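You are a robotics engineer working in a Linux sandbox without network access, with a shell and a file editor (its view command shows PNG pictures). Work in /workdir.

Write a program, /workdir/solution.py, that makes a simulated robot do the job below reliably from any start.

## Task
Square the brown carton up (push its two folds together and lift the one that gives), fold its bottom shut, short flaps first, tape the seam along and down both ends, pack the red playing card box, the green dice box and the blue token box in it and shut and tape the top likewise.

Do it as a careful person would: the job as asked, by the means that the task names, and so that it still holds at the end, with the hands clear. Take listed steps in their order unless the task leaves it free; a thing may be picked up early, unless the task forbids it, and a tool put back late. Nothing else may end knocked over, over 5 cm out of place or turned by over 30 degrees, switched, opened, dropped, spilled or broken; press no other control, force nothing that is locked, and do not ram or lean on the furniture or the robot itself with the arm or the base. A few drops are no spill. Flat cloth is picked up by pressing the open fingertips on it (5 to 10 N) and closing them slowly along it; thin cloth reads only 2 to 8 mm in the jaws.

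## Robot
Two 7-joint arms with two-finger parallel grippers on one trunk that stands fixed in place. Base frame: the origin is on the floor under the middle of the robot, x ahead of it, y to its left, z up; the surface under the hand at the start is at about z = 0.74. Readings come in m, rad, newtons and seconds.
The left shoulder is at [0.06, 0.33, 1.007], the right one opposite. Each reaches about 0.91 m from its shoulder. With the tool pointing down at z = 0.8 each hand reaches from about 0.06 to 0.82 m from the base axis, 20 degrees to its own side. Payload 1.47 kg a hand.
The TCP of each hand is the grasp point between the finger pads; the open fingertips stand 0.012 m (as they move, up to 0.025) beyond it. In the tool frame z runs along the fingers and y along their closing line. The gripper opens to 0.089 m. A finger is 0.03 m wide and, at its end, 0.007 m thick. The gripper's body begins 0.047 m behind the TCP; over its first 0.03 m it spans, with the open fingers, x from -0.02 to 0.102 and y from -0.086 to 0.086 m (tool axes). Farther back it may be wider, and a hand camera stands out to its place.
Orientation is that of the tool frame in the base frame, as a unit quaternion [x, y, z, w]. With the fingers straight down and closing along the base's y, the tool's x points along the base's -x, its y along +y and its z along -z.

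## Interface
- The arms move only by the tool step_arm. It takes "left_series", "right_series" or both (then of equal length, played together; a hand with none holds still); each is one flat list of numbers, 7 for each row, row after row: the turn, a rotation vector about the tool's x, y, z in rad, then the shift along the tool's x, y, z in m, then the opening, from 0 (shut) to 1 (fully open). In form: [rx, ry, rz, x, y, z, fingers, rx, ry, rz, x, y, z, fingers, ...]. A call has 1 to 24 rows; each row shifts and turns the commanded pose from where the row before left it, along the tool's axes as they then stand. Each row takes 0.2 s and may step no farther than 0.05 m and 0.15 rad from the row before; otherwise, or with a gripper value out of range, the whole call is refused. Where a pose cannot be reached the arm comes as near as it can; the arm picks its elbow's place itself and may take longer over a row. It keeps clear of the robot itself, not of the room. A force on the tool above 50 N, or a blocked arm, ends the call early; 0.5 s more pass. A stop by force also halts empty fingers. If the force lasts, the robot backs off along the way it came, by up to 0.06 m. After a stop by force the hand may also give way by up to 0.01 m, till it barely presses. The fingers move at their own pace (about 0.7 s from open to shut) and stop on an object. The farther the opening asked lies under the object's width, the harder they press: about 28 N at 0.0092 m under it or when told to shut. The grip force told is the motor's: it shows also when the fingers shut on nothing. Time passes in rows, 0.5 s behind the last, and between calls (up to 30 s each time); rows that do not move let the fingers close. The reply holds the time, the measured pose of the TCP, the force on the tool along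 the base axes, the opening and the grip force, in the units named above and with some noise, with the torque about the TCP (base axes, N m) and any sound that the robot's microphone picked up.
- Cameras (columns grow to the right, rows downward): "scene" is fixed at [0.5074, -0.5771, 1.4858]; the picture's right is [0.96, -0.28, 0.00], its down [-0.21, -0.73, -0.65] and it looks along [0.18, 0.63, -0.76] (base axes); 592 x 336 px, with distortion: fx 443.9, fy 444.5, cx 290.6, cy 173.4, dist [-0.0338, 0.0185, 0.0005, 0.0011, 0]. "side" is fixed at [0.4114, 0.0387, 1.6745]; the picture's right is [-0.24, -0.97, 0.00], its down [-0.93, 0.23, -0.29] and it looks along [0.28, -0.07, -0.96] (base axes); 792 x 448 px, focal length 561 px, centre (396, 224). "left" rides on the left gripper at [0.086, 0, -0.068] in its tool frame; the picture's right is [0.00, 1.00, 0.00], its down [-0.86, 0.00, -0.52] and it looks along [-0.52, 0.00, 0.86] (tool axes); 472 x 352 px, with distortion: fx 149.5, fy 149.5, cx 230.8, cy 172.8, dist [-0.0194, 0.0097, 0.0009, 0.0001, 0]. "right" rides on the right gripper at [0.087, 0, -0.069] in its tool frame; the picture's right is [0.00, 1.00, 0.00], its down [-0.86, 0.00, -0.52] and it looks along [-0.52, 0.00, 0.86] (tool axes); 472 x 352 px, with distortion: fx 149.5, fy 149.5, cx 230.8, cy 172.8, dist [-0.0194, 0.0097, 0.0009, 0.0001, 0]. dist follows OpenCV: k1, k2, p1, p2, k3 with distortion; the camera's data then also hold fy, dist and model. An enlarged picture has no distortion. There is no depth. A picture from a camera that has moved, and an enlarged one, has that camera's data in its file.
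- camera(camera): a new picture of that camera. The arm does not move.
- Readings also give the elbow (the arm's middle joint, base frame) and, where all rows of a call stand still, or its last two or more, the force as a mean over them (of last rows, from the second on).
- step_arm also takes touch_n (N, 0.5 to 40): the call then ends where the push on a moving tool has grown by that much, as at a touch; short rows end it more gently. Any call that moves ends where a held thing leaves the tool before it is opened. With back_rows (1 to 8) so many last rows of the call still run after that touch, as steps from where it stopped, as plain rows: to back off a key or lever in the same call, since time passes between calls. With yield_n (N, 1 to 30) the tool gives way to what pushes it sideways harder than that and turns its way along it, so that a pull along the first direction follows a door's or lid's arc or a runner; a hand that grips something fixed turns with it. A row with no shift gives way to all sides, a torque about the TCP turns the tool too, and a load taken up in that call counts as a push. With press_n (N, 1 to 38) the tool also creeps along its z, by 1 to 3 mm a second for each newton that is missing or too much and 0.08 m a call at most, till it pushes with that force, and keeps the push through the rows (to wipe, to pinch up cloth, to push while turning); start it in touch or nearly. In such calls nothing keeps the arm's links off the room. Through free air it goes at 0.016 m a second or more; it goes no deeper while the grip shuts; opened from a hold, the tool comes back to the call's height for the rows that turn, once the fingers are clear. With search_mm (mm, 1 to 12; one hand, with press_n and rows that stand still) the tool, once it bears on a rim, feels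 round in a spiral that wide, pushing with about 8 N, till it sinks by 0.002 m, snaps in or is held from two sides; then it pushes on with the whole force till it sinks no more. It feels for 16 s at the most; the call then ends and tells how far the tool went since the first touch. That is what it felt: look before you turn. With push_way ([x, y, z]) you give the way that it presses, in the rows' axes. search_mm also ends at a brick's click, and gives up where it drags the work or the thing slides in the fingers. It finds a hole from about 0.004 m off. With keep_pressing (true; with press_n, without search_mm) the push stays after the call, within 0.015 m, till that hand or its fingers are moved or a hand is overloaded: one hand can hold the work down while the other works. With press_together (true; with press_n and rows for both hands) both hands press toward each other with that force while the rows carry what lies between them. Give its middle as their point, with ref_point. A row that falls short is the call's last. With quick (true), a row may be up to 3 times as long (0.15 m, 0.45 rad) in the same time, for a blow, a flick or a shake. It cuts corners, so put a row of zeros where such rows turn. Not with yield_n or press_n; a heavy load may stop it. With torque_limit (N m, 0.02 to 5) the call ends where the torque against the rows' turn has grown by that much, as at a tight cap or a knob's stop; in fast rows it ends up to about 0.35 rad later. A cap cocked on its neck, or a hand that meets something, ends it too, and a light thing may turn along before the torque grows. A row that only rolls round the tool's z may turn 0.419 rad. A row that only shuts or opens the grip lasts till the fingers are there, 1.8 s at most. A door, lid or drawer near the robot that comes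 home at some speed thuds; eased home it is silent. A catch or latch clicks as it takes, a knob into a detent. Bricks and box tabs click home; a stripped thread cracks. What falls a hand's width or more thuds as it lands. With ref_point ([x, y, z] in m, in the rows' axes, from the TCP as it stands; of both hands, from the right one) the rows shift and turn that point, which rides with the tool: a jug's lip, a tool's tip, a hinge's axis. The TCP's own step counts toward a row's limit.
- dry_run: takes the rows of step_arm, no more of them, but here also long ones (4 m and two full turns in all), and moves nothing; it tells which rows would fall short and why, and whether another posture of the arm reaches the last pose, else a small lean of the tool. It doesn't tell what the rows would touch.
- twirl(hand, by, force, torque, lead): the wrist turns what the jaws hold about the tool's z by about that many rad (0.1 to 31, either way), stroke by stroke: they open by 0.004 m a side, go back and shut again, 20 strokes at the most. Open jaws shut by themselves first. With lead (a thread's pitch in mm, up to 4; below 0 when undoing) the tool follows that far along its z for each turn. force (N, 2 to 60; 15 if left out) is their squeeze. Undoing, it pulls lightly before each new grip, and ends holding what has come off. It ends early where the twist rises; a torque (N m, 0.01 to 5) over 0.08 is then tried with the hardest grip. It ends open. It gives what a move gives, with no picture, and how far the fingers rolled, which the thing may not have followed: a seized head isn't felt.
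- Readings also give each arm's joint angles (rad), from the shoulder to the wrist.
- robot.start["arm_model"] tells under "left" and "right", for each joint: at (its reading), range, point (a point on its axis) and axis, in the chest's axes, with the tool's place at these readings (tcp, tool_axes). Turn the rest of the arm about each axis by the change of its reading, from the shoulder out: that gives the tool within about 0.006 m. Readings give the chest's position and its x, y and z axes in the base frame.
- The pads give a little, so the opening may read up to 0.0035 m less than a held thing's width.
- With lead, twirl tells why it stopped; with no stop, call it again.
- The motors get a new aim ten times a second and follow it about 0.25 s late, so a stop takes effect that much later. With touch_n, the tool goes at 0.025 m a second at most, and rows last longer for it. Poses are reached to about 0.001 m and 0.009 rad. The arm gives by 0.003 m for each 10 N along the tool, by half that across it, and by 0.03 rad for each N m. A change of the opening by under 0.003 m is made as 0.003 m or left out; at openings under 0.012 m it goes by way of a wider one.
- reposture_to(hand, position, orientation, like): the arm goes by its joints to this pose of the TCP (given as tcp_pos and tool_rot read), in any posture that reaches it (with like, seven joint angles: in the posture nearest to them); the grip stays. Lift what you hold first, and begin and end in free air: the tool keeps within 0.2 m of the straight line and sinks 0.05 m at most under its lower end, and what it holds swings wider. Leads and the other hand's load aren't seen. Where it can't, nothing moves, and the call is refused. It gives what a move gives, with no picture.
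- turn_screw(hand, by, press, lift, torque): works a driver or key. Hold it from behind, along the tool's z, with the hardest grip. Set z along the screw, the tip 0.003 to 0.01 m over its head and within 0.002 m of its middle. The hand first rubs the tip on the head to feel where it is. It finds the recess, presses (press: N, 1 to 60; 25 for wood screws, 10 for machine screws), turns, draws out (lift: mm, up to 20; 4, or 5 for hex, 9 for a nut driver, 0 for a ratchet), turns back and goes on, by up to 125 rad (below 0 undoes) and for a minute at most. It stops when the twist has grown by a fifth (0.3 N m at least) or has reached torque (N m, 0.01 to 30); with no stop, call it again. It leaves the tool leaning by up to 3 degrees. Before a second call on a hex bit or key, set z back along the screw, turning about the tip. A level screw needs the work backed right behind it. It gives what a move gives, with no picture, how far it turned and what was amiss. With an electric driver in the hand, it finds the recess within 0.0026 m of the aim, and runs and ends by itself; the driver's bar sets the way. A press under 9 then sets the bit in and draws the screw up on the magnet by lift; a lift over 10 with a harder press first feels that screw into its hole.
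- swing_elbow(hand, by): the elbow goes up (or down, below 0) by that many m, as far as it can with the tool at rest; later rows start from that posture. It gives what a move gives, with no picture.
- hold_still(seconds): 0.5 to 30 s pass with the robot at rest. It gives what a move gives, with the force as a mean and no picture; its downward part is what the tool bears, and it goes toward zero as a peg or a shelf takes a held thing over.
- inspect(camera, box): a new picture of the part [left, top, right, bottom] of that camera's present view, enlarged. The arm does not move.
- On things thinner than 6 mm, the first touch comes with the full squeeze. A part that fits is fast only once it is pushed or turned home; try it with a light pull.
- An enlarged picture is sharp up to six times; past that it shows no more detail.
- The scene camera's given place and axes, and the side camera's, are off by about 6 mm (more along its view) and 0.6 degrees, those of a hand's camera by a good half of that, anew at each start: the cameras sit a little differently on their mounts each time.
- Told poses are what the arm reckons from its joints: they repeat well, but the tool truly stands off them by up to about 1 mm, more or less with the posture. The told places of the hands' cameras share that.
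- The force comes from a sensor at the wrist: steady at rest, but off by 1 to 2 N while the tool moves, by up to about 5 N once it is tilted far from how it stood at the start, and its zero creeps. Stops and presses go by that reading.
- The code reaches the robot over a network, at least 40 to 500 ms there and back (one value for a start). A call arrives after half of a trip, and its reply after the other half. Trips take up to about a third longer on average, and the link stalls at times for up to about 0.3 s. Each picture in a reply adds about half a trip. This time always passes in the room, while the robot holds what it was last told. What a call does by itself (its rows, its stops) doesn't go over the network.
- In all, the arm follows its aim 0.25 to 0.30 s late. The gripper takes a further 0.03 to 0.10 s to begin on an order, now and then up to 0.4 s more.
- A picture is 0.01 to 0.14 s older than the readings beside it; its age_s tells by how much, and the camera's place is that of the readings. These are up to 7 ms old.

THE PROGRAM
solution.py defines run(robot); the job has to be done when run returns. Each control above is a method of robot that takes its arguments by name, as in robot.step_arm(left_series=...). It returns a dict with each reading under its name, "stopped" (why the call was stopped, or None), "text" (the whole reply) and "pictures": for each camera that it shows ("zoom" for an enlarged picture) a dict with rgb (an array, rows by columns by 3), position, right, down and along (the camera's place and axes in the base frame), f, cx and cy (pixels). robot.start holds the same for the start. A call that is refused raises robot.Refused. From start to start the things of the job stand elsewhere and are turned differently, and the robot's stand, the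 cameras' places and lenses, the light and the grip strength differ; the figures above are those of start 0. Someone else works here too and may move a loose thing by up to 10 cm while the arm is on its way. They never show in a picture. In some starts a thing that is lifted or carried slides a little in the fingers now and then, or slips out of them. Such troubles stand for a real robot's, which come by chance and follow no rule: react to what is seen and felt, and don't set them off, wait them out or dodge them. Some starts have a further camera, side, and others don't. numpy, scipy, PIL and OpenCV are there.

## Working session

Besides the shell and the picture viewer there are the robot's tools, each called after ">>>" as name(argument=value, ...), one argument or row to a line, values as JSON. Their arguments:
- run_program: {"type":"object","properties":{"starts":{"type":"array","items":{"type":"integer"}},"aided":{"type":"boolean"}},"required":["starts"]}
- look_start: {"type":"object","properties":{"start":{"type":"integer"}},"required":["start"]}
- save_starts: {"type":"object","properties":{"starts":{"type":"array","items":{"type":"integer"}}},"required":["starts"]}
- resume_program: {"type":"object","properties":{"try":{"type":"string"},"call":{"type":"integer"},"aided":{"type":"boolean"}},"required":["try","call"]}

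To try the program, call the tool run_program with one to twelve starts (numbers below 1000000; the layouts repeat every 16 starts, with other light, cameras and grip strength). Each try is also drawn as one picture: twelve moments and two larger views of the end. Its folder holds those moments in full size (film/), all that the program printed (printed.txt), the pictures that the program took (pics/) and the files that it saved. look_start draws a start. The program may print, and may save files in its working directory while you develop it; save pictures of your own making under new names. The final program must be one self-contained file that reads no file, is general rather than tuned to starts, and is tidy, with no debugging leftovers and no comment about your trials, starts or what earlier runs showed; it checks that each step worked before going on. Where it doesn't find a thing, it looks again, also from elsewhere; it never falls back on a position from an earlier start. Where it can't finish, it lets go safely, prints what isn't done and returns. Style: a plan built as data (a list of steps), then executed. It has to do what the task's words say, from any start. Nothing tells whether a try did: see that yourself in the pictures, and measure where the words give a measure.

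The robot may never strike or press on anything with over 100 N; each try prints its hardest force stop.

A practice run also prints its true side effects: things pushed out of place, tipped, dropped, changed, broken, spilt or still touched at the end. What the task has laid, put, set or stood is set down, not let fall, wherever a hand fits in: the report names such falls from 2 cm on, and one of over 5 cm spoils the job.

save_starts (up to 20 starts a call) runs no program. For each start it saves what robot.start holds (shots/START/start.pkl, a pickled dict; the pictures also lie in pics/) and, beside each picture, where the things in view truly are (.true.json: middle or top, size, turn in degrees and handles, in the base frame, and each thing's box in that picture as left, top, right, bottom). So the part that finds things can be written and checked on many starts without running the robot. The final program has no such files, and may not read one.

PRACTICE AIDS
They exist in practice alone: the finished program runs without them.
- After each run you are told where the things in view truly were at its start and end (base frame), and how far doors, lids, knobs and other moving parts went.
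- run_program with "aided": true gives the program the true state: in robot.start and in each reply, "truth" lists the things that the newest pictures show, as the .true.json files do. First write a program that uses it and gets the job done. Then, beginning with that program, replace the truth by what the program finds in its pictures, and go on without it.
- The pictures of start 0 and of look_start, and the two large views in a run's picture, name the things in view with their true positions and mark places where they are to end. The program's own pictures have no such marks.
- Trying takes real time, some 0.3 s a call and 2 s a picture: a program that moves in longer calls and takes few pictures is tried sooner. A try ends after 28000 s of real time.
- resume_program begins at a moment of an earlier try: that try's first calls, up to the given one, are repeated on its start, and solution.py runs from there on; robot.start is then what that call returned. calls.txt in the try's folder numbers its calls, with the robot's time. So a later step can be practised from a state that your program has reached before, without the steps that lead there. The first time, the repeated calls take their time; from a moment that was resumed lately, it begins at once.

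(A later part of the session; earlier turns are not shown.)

View /workdir/m.png

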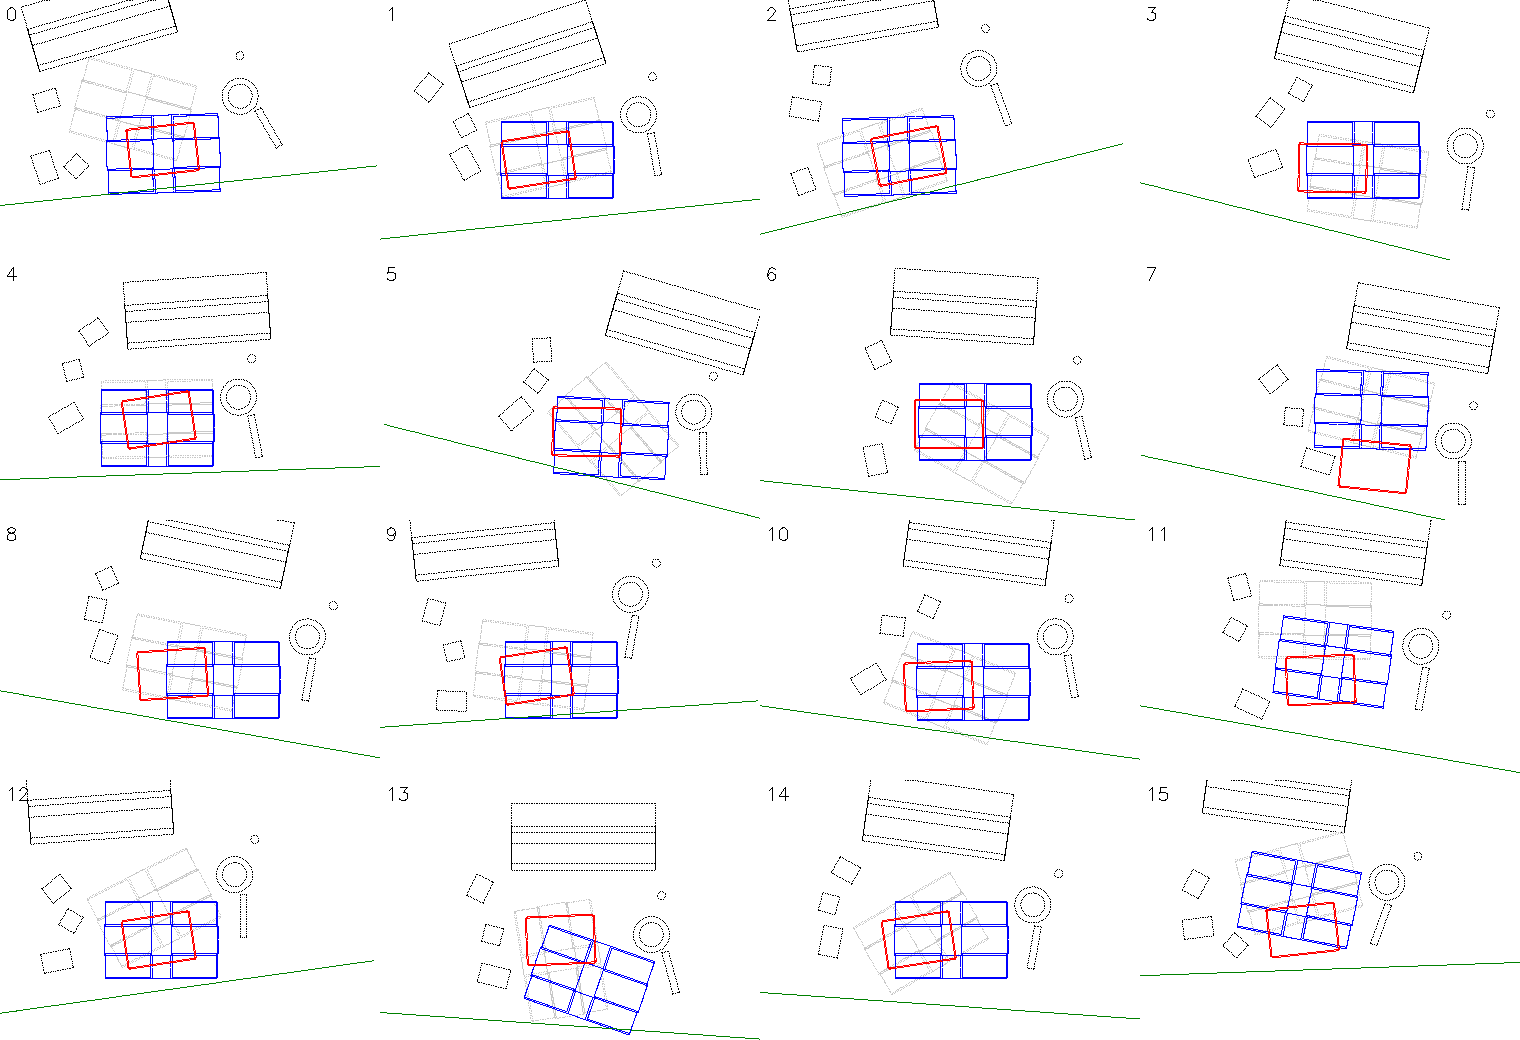

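```bash
cd /workdir; ls; ls src dev; wc -l src/* dev/*.py
```

```text
dev
m.png
m_scene0.png
m_scene1.png
m_side0.png
m_side1.png
m_side2.png
m_side3.png
pics
runs
shots
solution.py
src
start0
dev:
__pycache__
build.py
cal.pkl
ed.py
gunmap.py
harness.py
kin.py
layouts.pkl
layouts.py
lib.py
mont.py
off.py
sk.py
st
t2.py
t3.py
t4.py
t5.py
t_tape.py
vis.py
x_survey.py

src:
a_base.py
b_shapes.py
c_sight.py
d_survey.py
e_rig.py
f_paths.py
g_bench.py
h_room.py
  222 src/a_base.py
  123 src/b_shapes.py
  208 src/c_sight.py
   75 src/d_survey.py
  131 src/e_rig.py
   74 src/f_paths.py
  129 src/g_bench.py
   63 src/h_room.py
   10 dev/build.py
    4 dev/ed.py
   17 dev/gunmap.py
   16 dev/harness.py
   71 dev/kin.py
   16 dev/layouts.py
  135 dev/lib.py
   12 dev/mont.py
   31 dev/off.py
  130 dev/sk.py
   10 dev/t2.py
    9 dev/t3.py
    7 dev/t4.py
    8 dev/t5.py
   27 dev/t_tape.py
   20 dev/vis.py
   21 dev/x_survey.py
 1569 total
```

```bash
cd /workdir; cat src/a_base.py src/b_shapes.py
```

```text
"""Square a flat carton, tape its bottom, pack three boxes and tape its top.

The job is the list PLAN at the end of this file. Everything is found with the two hand
cameras just before it is touched, and every step checks its own result.
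Lengths are in metres, angles in degrees unless they are joint angles.
"""
import itertools
import re
from functools import cached_property, lru_cache
from typing import NamedTuple

import cv2
import numpy as np
from scipy.ndimage import uniform_filter
from scipy.optimize import least_squares
from scipy.spatial.transform import Rotation

X, Y, Z = np.eye(3)
HANDS = ("left", "right")
SIDE = {"left": -1, "right": 1}  # the end of the carton, along its length, that each hand works at
TABLE = 0.74
FULL_OPENING = 0.0888
FULL_STRETCH = 0.63


class Failure(Exception):
    """A step did not work."""


class Moved(Failure):
    """A thing is no longer where the hands were going."""


# ---------------------------------------------------------------------------- geometry

def unit(v):
    return np.asarray(v, float) / np.linalg.norm(v)


def cos(degrees):
    return np.cos(np.radians(degrees))


def sin(degrees):
    return np.sin(np.radians(degrees))


def heading(yaw):
    return np.array([cos(yaw), sin(yaw), 0.0])


def yaw_of(v):
    return np.degrees(np.arctan2(v[1], v[0]))


def wrap(angle, period=360.0):
    return (angle + period / 2) % period - period / 2


def turn_vector(rot):
    return Rotation.from_matrix(rot).as_rotvec()


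def turn_matrix(vector):
    return Rotation.from_rotvec(vector).as_matrix()


def tool_axes(z, x):
    """The tool's orientation with its fingers along z and its camera side toward x."""
    z = unit(z)
    x = unit(x - z * (x @ z))
    return np.column_stack([x, np.cross(z, x), z])


def leaning(toward, tilt, camera=None):
    """Fingers down, the wrist tilted toward a level direction; the camera on that side unless given."""
    return tool_axes(-Z * cos(tilt) - toward * sin(tilt), toward if camera is None else camera)


class Pose(NamedTuple):
    """An aim for one hand: the TCP, the tool's axes and the opening from 0 to 1."""
    pos: np.ndarray
    rot: np.ndarray
    grip: float

    def moved(self, shift):
        return self._replace(pos=self.pos + shift)

    def opened(self, grip):
        return self._replace(grip=grip)


class Place(NamedTuple):
    """Where a thing stands on the table."""
    x: float
    y: float
    yaw: float

    @property
    def along(self):
        return heading(self.yaw)

    @property
    def across(self):
        return heading(self.yaw + 90)

    @property
    def axes(self):
        return np.column_stack([self.along, self.across, Z])

    def at(self, along=0.0, across=0.0, height=0.0):
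        return np.array([self.x, self.y, TABLE + height]) + along * self.along + across * self.across

    def world(self, points):
        return np.asarray(points, float) @ self.axes.T + self.at()

    def local(self, points):
        return (np.asarray(points, float) - self.at()) @ self.axes

    def shifted(self, along=0.0, across=0.0, turn=0.0):
        return Place(*self.at(along, across)[:2], self.yaw + turn)

    def toward(self, other, share):
        return Place(*(np.array(self) + share * np.array([other.x - self.x, other.y - self.y, wrap(other.yaw - self.yaw)])))

    def distance(self, other):
        return np.hypot(self.x - other.x, self.y - other.y)


def tip_length(grip):
    """How far the fingertips stand beyond the TCP."""
    return 0.0245 - 0.0122 * grip ** 2


def touching(point, normal, rot, grip, gap=0.0):
    """The pose in which the fingertips meet a surface at a point, or stand off it by a gap."""
    corners = np.array([(x, side * (grip * FULL_OPENING / 2 + y), tip_length(grip) - back)
                        for x in (-0.015, 0.015) for side in (-1, 1)
                        for y, back in ((0.0, 0.0), (0.006, 0.0), (0.0125, 0.009))]) @ rot.T
    height = corners @ normal
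    weight = np.exp((height.min() - height) / 0.002)
    contact = weight @ corners / weight.sum()
    return Pose(point - contact + normal * (contact @ normal - height.min() + gap), rot, grip)


# ---------------------------------------------------------------------------- the arms

class Arm:
    """Kinematics of one arm, used to choose its posture and to tell what it can reach."""

    def __init__(self, hand, model, chest):
        self.hand = hand
        self.rest = np.array(model["at"])
        self.limits = np.array(model["range"])
        self.points = np.array(model["point"]) + chest
        self.axes = np.array([unit(axis) for axis in model["axis"]])
        self.tcp = np.array(model["tcp"]) + chest
        self.rot = Rotation.from_matrix(np.array(model["tool_axes"]).T).as_matrix()
        self.shoulder = self.points[1]

    def forward(self, joints):
        """The TCP, the tool's axes, and a point on each joint's axis with its direction."""
        turns = turn_matrix(self.axes * (joints - self.rest)[:, None])
        rot, shift, points, axes = np.eye(3), np.zeros(3), [], []
        for point, axis, turn in zip(self.points, self.axes, turns):
            points.append(rot @ point + shift)
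            axes.append(rot @ axis)
            shift = shift + rot @ (point - turn @ point)
            rot = rot @ turn
        return rot @ self.tcp + shift, rot @ self.rot, np.array(points), np.array(axes)

    def swivel(self, joints):
        """How far the elbow is swung outward from straight up, in rad."""
        points = self.forward(joints)[2]
        line = unit(points[4] - self.shoulder)
        up = unit(Z - line * line[2])
        elbow = points[3] - self.shoulder
        return np.arctan2(SIDE[self.hand] * elbow @ np.cross(line, up), elbow @ up)

    def stretch(self, pose):
        """How far the wrist is from the shoulder in a pose."""
        line = (pose.pos - self.shoulder) @ pose.rot
        return np.hypot(np.hypot(line[0], line[1]) - 0.076, line[2] - 0.247)

    def within_reach(self, pose):
        """The pose, drawn level toward the shoulder as far as need be."""
        for _ in range(40):
            if self.stretch(pose) < FULL_STRETCH - 0.015:
                break
            pose = pose.moved(0.01 * unit((self.shoulder - pose.pos) * (1, 1, 0)))
        return pose

    def posture(self, pose, swivel, near):
        """Joint angles for a pose with the elbow swung out, as like `near` as the limits allow; None if out of reach."""
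        bearing = np.radians(yaw_of(pose.pos - 0.247 * pose.rot[:, 2] - self.shoulder))
        side = SIDE[self.hand]
        joints = np.array([bearing + 0.8 * side, -0.3, -0.8 * side, 2.0, 0.0, 1.0, 0.0])
        left_over = self.forward(joints)[1].T @ pose.rot
        joints[6] = np.arctan2(left_over[1, 0] - left_over[0, 1], left_over[0, 0] + left_over[1, 1])
        for _ in range(80):
            pos, rot, points, axes = self.forward(joints)
            swung = self.swivel(joints)
            error = np.r_[pose.pos - pos, 0.3 * turn_vector(pose.rot @ rot.T), 0.1 * (np.radians(swivel) - swung)]
            if np.linalg.norm(error) < 3e-4:
                break
            swing = [(self.swivel(joints + 1e-4 * e) - swung) * 1e3 for e in np.eye(7)[:4]] + [0.0] * 3
            jacobian = np.vstack([np.cross(axes, pos - points).T, 0.3 * axes.T, swing])
            change = jacobian.T @ np.linalg.solve(jacobian @ jacobian.T + 1e-4 * np.eye(7), error)
            joints = joints + change * min(1.0, 0.3 / np.abs(change).max())
        else:
            return None
        twins = []
        for flips in ((), (0,), (4,), (0, 4)):
            twin = joints.copy()
            for first in flips:
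                twin[first:first + 3] = twin[first:first + 3] * (1, -1, 1) + (np.pi, 0, np.pi)
            twin = wrap(twin, 2 * np.pi)
            room = np.minimum(twin - self.limits[:, 0], self.limits[:, 1] - twin)
            if room.min() > 0.02:
                cost = np.sum((twin - near) ** 2 * (0.3, 0.3, 0.3, 0, 1, 2, 0)) + 10 * np.sum(np.maximum(1.2 - room[:3], 0) ** 2)
                twins.append((cost, tuple(twin)))
        return np.array(min(twins)[1]) if twins else None


# ---------------------------------------------------------------------------- the things

BOARD = 0.0035                    # the carton: its board's thickness,
LENGTH, WIDTH = 0.2, 0.14         # its inside,
LONG_HINGE, SHORT_HINGE = 0.0455, 0.041  # the flaps' hinges above its middle,
FLAP = 0.071                      # and the flaps' length
END, FLANK = LENGTH / 2 + BOARD, WIDTH / 2 + BOARD  # its outer faces from its middle
LID = LONG_HINGE + BOARD / 2
MIDDLE = {"lying": FLANK, "on flaps": LONG_HINGE + FLAP, "upright": LID}  # the height of its middle in each stance

BOXES = {"red": (0.058, 0.089, 0.020), "green": (0.052, 0.055, 0.036), "blue": (0.055, 0.070, 0.032)}

GUN_MIDDLE = 0.029                # the gun as it lies, its nose toward +x
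GUN_HANDLE = np.array([-0.089, -0.0165, GUN_MIDDLE])
GUN_ROLL = np.array([0.036, 0.010, GUN_MIDDLE])
GUN_ROLLER = np.array([0.1415, -0.0505, GUN_MIDDLE])
ROLLER_RADIUS = 0.012


class Block(NamedTuple):
    """A cuboid. With rings, a drum that shows these circles (radius, height) in place of its edges."""
    centre: np.ndarray
    half: tuple
    axes: np.ndarray = np.eye(3)
    rings: tuple = ()

    def placed(self, rot, shift):
        return self._replace(centre=rot @ self.centre + shift, axes=rot @ self.axes)

    def outline(self, spacing):
        """Points on the edges and the edges' directions, in the block's own axes."""
        points, tangents = [], []
        for radius, height in self.rings:
            for angle in np.arange(0, 360, np.degrees(spacing / radius)):
                points.append(radius * heading(angle) + height * Z)
                tangents.append(heading(angle + 90))
        for axis in range(0 if self.rings else 3):
            count = int(2 * self.half[axis] / spacing)
            for share, one, other in itertools.product((np.arange(count) + 0.5) / max(count, 1), (-1, 1), (-1, 1)):
                points.append(np.roll([2 * share - 1, one, other], axis) * self.half)
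                tangents.append(np.eye(3)[axis])
        return np.reshape(points, (-1, 3)), np.reshape(tangents, (-1, 3))

    def gap(self, points):
        """How far points are outside the block; below zero inside."""
        beyond = np.abs((points - self.centre) @ self.axes) - self.half
        return np.linalg.norm(np.maximum(beyond, 0), axis=-1) + np.minimum(beyond.max(-1), 0)

    def hides(self, points, eye):
        """Which points lie behind or in the block, as seen from an eye."""
        start = (points - self.centre) @ self.axes
        ray = (eye - points) @ self.axes + 1e-9
        half = np.array(self.half) - 0.0004
        near, far = (-half - start) / ray, (half - start) / ray
        return np.maximum(np.minimum(near, far).max(-1), 0) < np.minimum(np.maximum(near, far).min(-1), 1)


def stood(blocks, place):
    return [block.placed(place.axes, place.at()) for block in blocks]


def carton_blocks(stance, square=90.0, upper=(0, 0, 0, 0), lower=0):
    """The four walls, the upper flaps and the lower ones, each in the order near, right, far, left."""
    slant = WIDTH * heading(square)
    corners = np.array([0 * X, LENGTH * X, LENGTH * X + slant, slant]) - (LENGTH * X + slant) / 2
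    walls, flaps = [], {1: [], -1: []}
    for index, (start, end) in enumerate(zip(corners, np.roll(corners, -1, 0))):
        along, half = unit(end - start), np.linalg.norm(end - start) / 2
        out, hinge = np.cross(along, Z), (LONG_HINGE, SHORT_HINGE)[index % 2]
        middle = (start + end + out * BOARD) / 2
        walls.append(Block(middle, (half, BOARD / 2, hinge), np.column_stack([along, out, Z])))
        for way, fold in ((1, upper[index]), (-1, lower)):
            reach = way * Z * cos(fold) - out * sin(fold)
            flaps[way].append(Block(middle + way * hinge * Z + reach * FLAP / 2, (half - 0.003, BOARD / 2, FLAP / 2),
                                    np.column_stack([along, np.cross(along, reach), reach])))
    blocks = walls + flaps[1] + flaps[-1]
    if stance == "lying":
        return [block.placed(np.column_stack([X, Z, -Y]), (slant[1] / 2 + BOARD) * Z) for block in blocks]
    return [block.placed(np.eye(3), MIDDLE[stance] * Z) for block in blocks]


def box_blocks(colour):
    half = np.array(BOXES[colour]) / 2
    return [Block(half[2] * Z, tuple(half))]


def gun_blocks():
    return [Block(GUN_HANDLE, (0.064, 0.0102, 0.013)),
            Block(GUN_ROLL, (0.042, 0.042, 0.024), rings=((0.054, 0.024), (0.036, 0.024))),
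            Block(GUN_ROLLER, (0.009, 0.009, 0.025), rings=((ROLLER_RADIUS, 0.025),))]


def leaflet_blocks():
    """The leaning leaflet behind the work, from the middle of its foot."""
    return [Block(np.array([0.065, 0, 0.13]), (0.01, 0.215, 0.145), turn_matrix(np.radians(23) * Y)),
            Block(np.array([0.14, 0, 0.1]), (0.06, 0.215, 0.1))]


def hand_blocks(pose):
    """The room that a hand takes: its camera, its body, the wrist, and the fingers with their knuckles."""
    spread, tip = pose.grip * FULL_OPENING / 2, tip_length(pose.grip)
    parts = [((0.089, 0, -0.085), (0.014, 0.013, 0.017)), ((0, 0, -0.098), (0.031, 0.05, 0.052)),
             ((-0.045, 0, -0.102), (0.012, 0.03, 0.019)), ((0, 0, -0.22), (0.038, 0.038, 0.07))]
    for side in (-1, 1):
        parts += [((0, side * (spread + 0.0063), tip - 0.025), (0.0158, 0.007, 0.026)),
                  ((0, side * (spread + 0.014), tip - 0.053), (0.018, 0.016, 0.009)),
                  ((0, side * (spread + 0.019), tip - 0.078), (0.02, 0.025, 0.018))]
    return [Block(np.array(centre), half).placed(pose.rot, pose.pos) for centre, half in parts]


def edge_points(blocks, spacing=0.005):
    return np.concatenate([block.centre + block.outline(spacing)[0] @ block.axes.T for block in blocks])


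@lru_cache
def hand_points(grip):
    return edge_points(hand_blocks(Pose(np.zeros(3), np.eye(3), grip)))


def clearance(points, blocks):
    return min(block.gap(points).min() for block in blocks)
```

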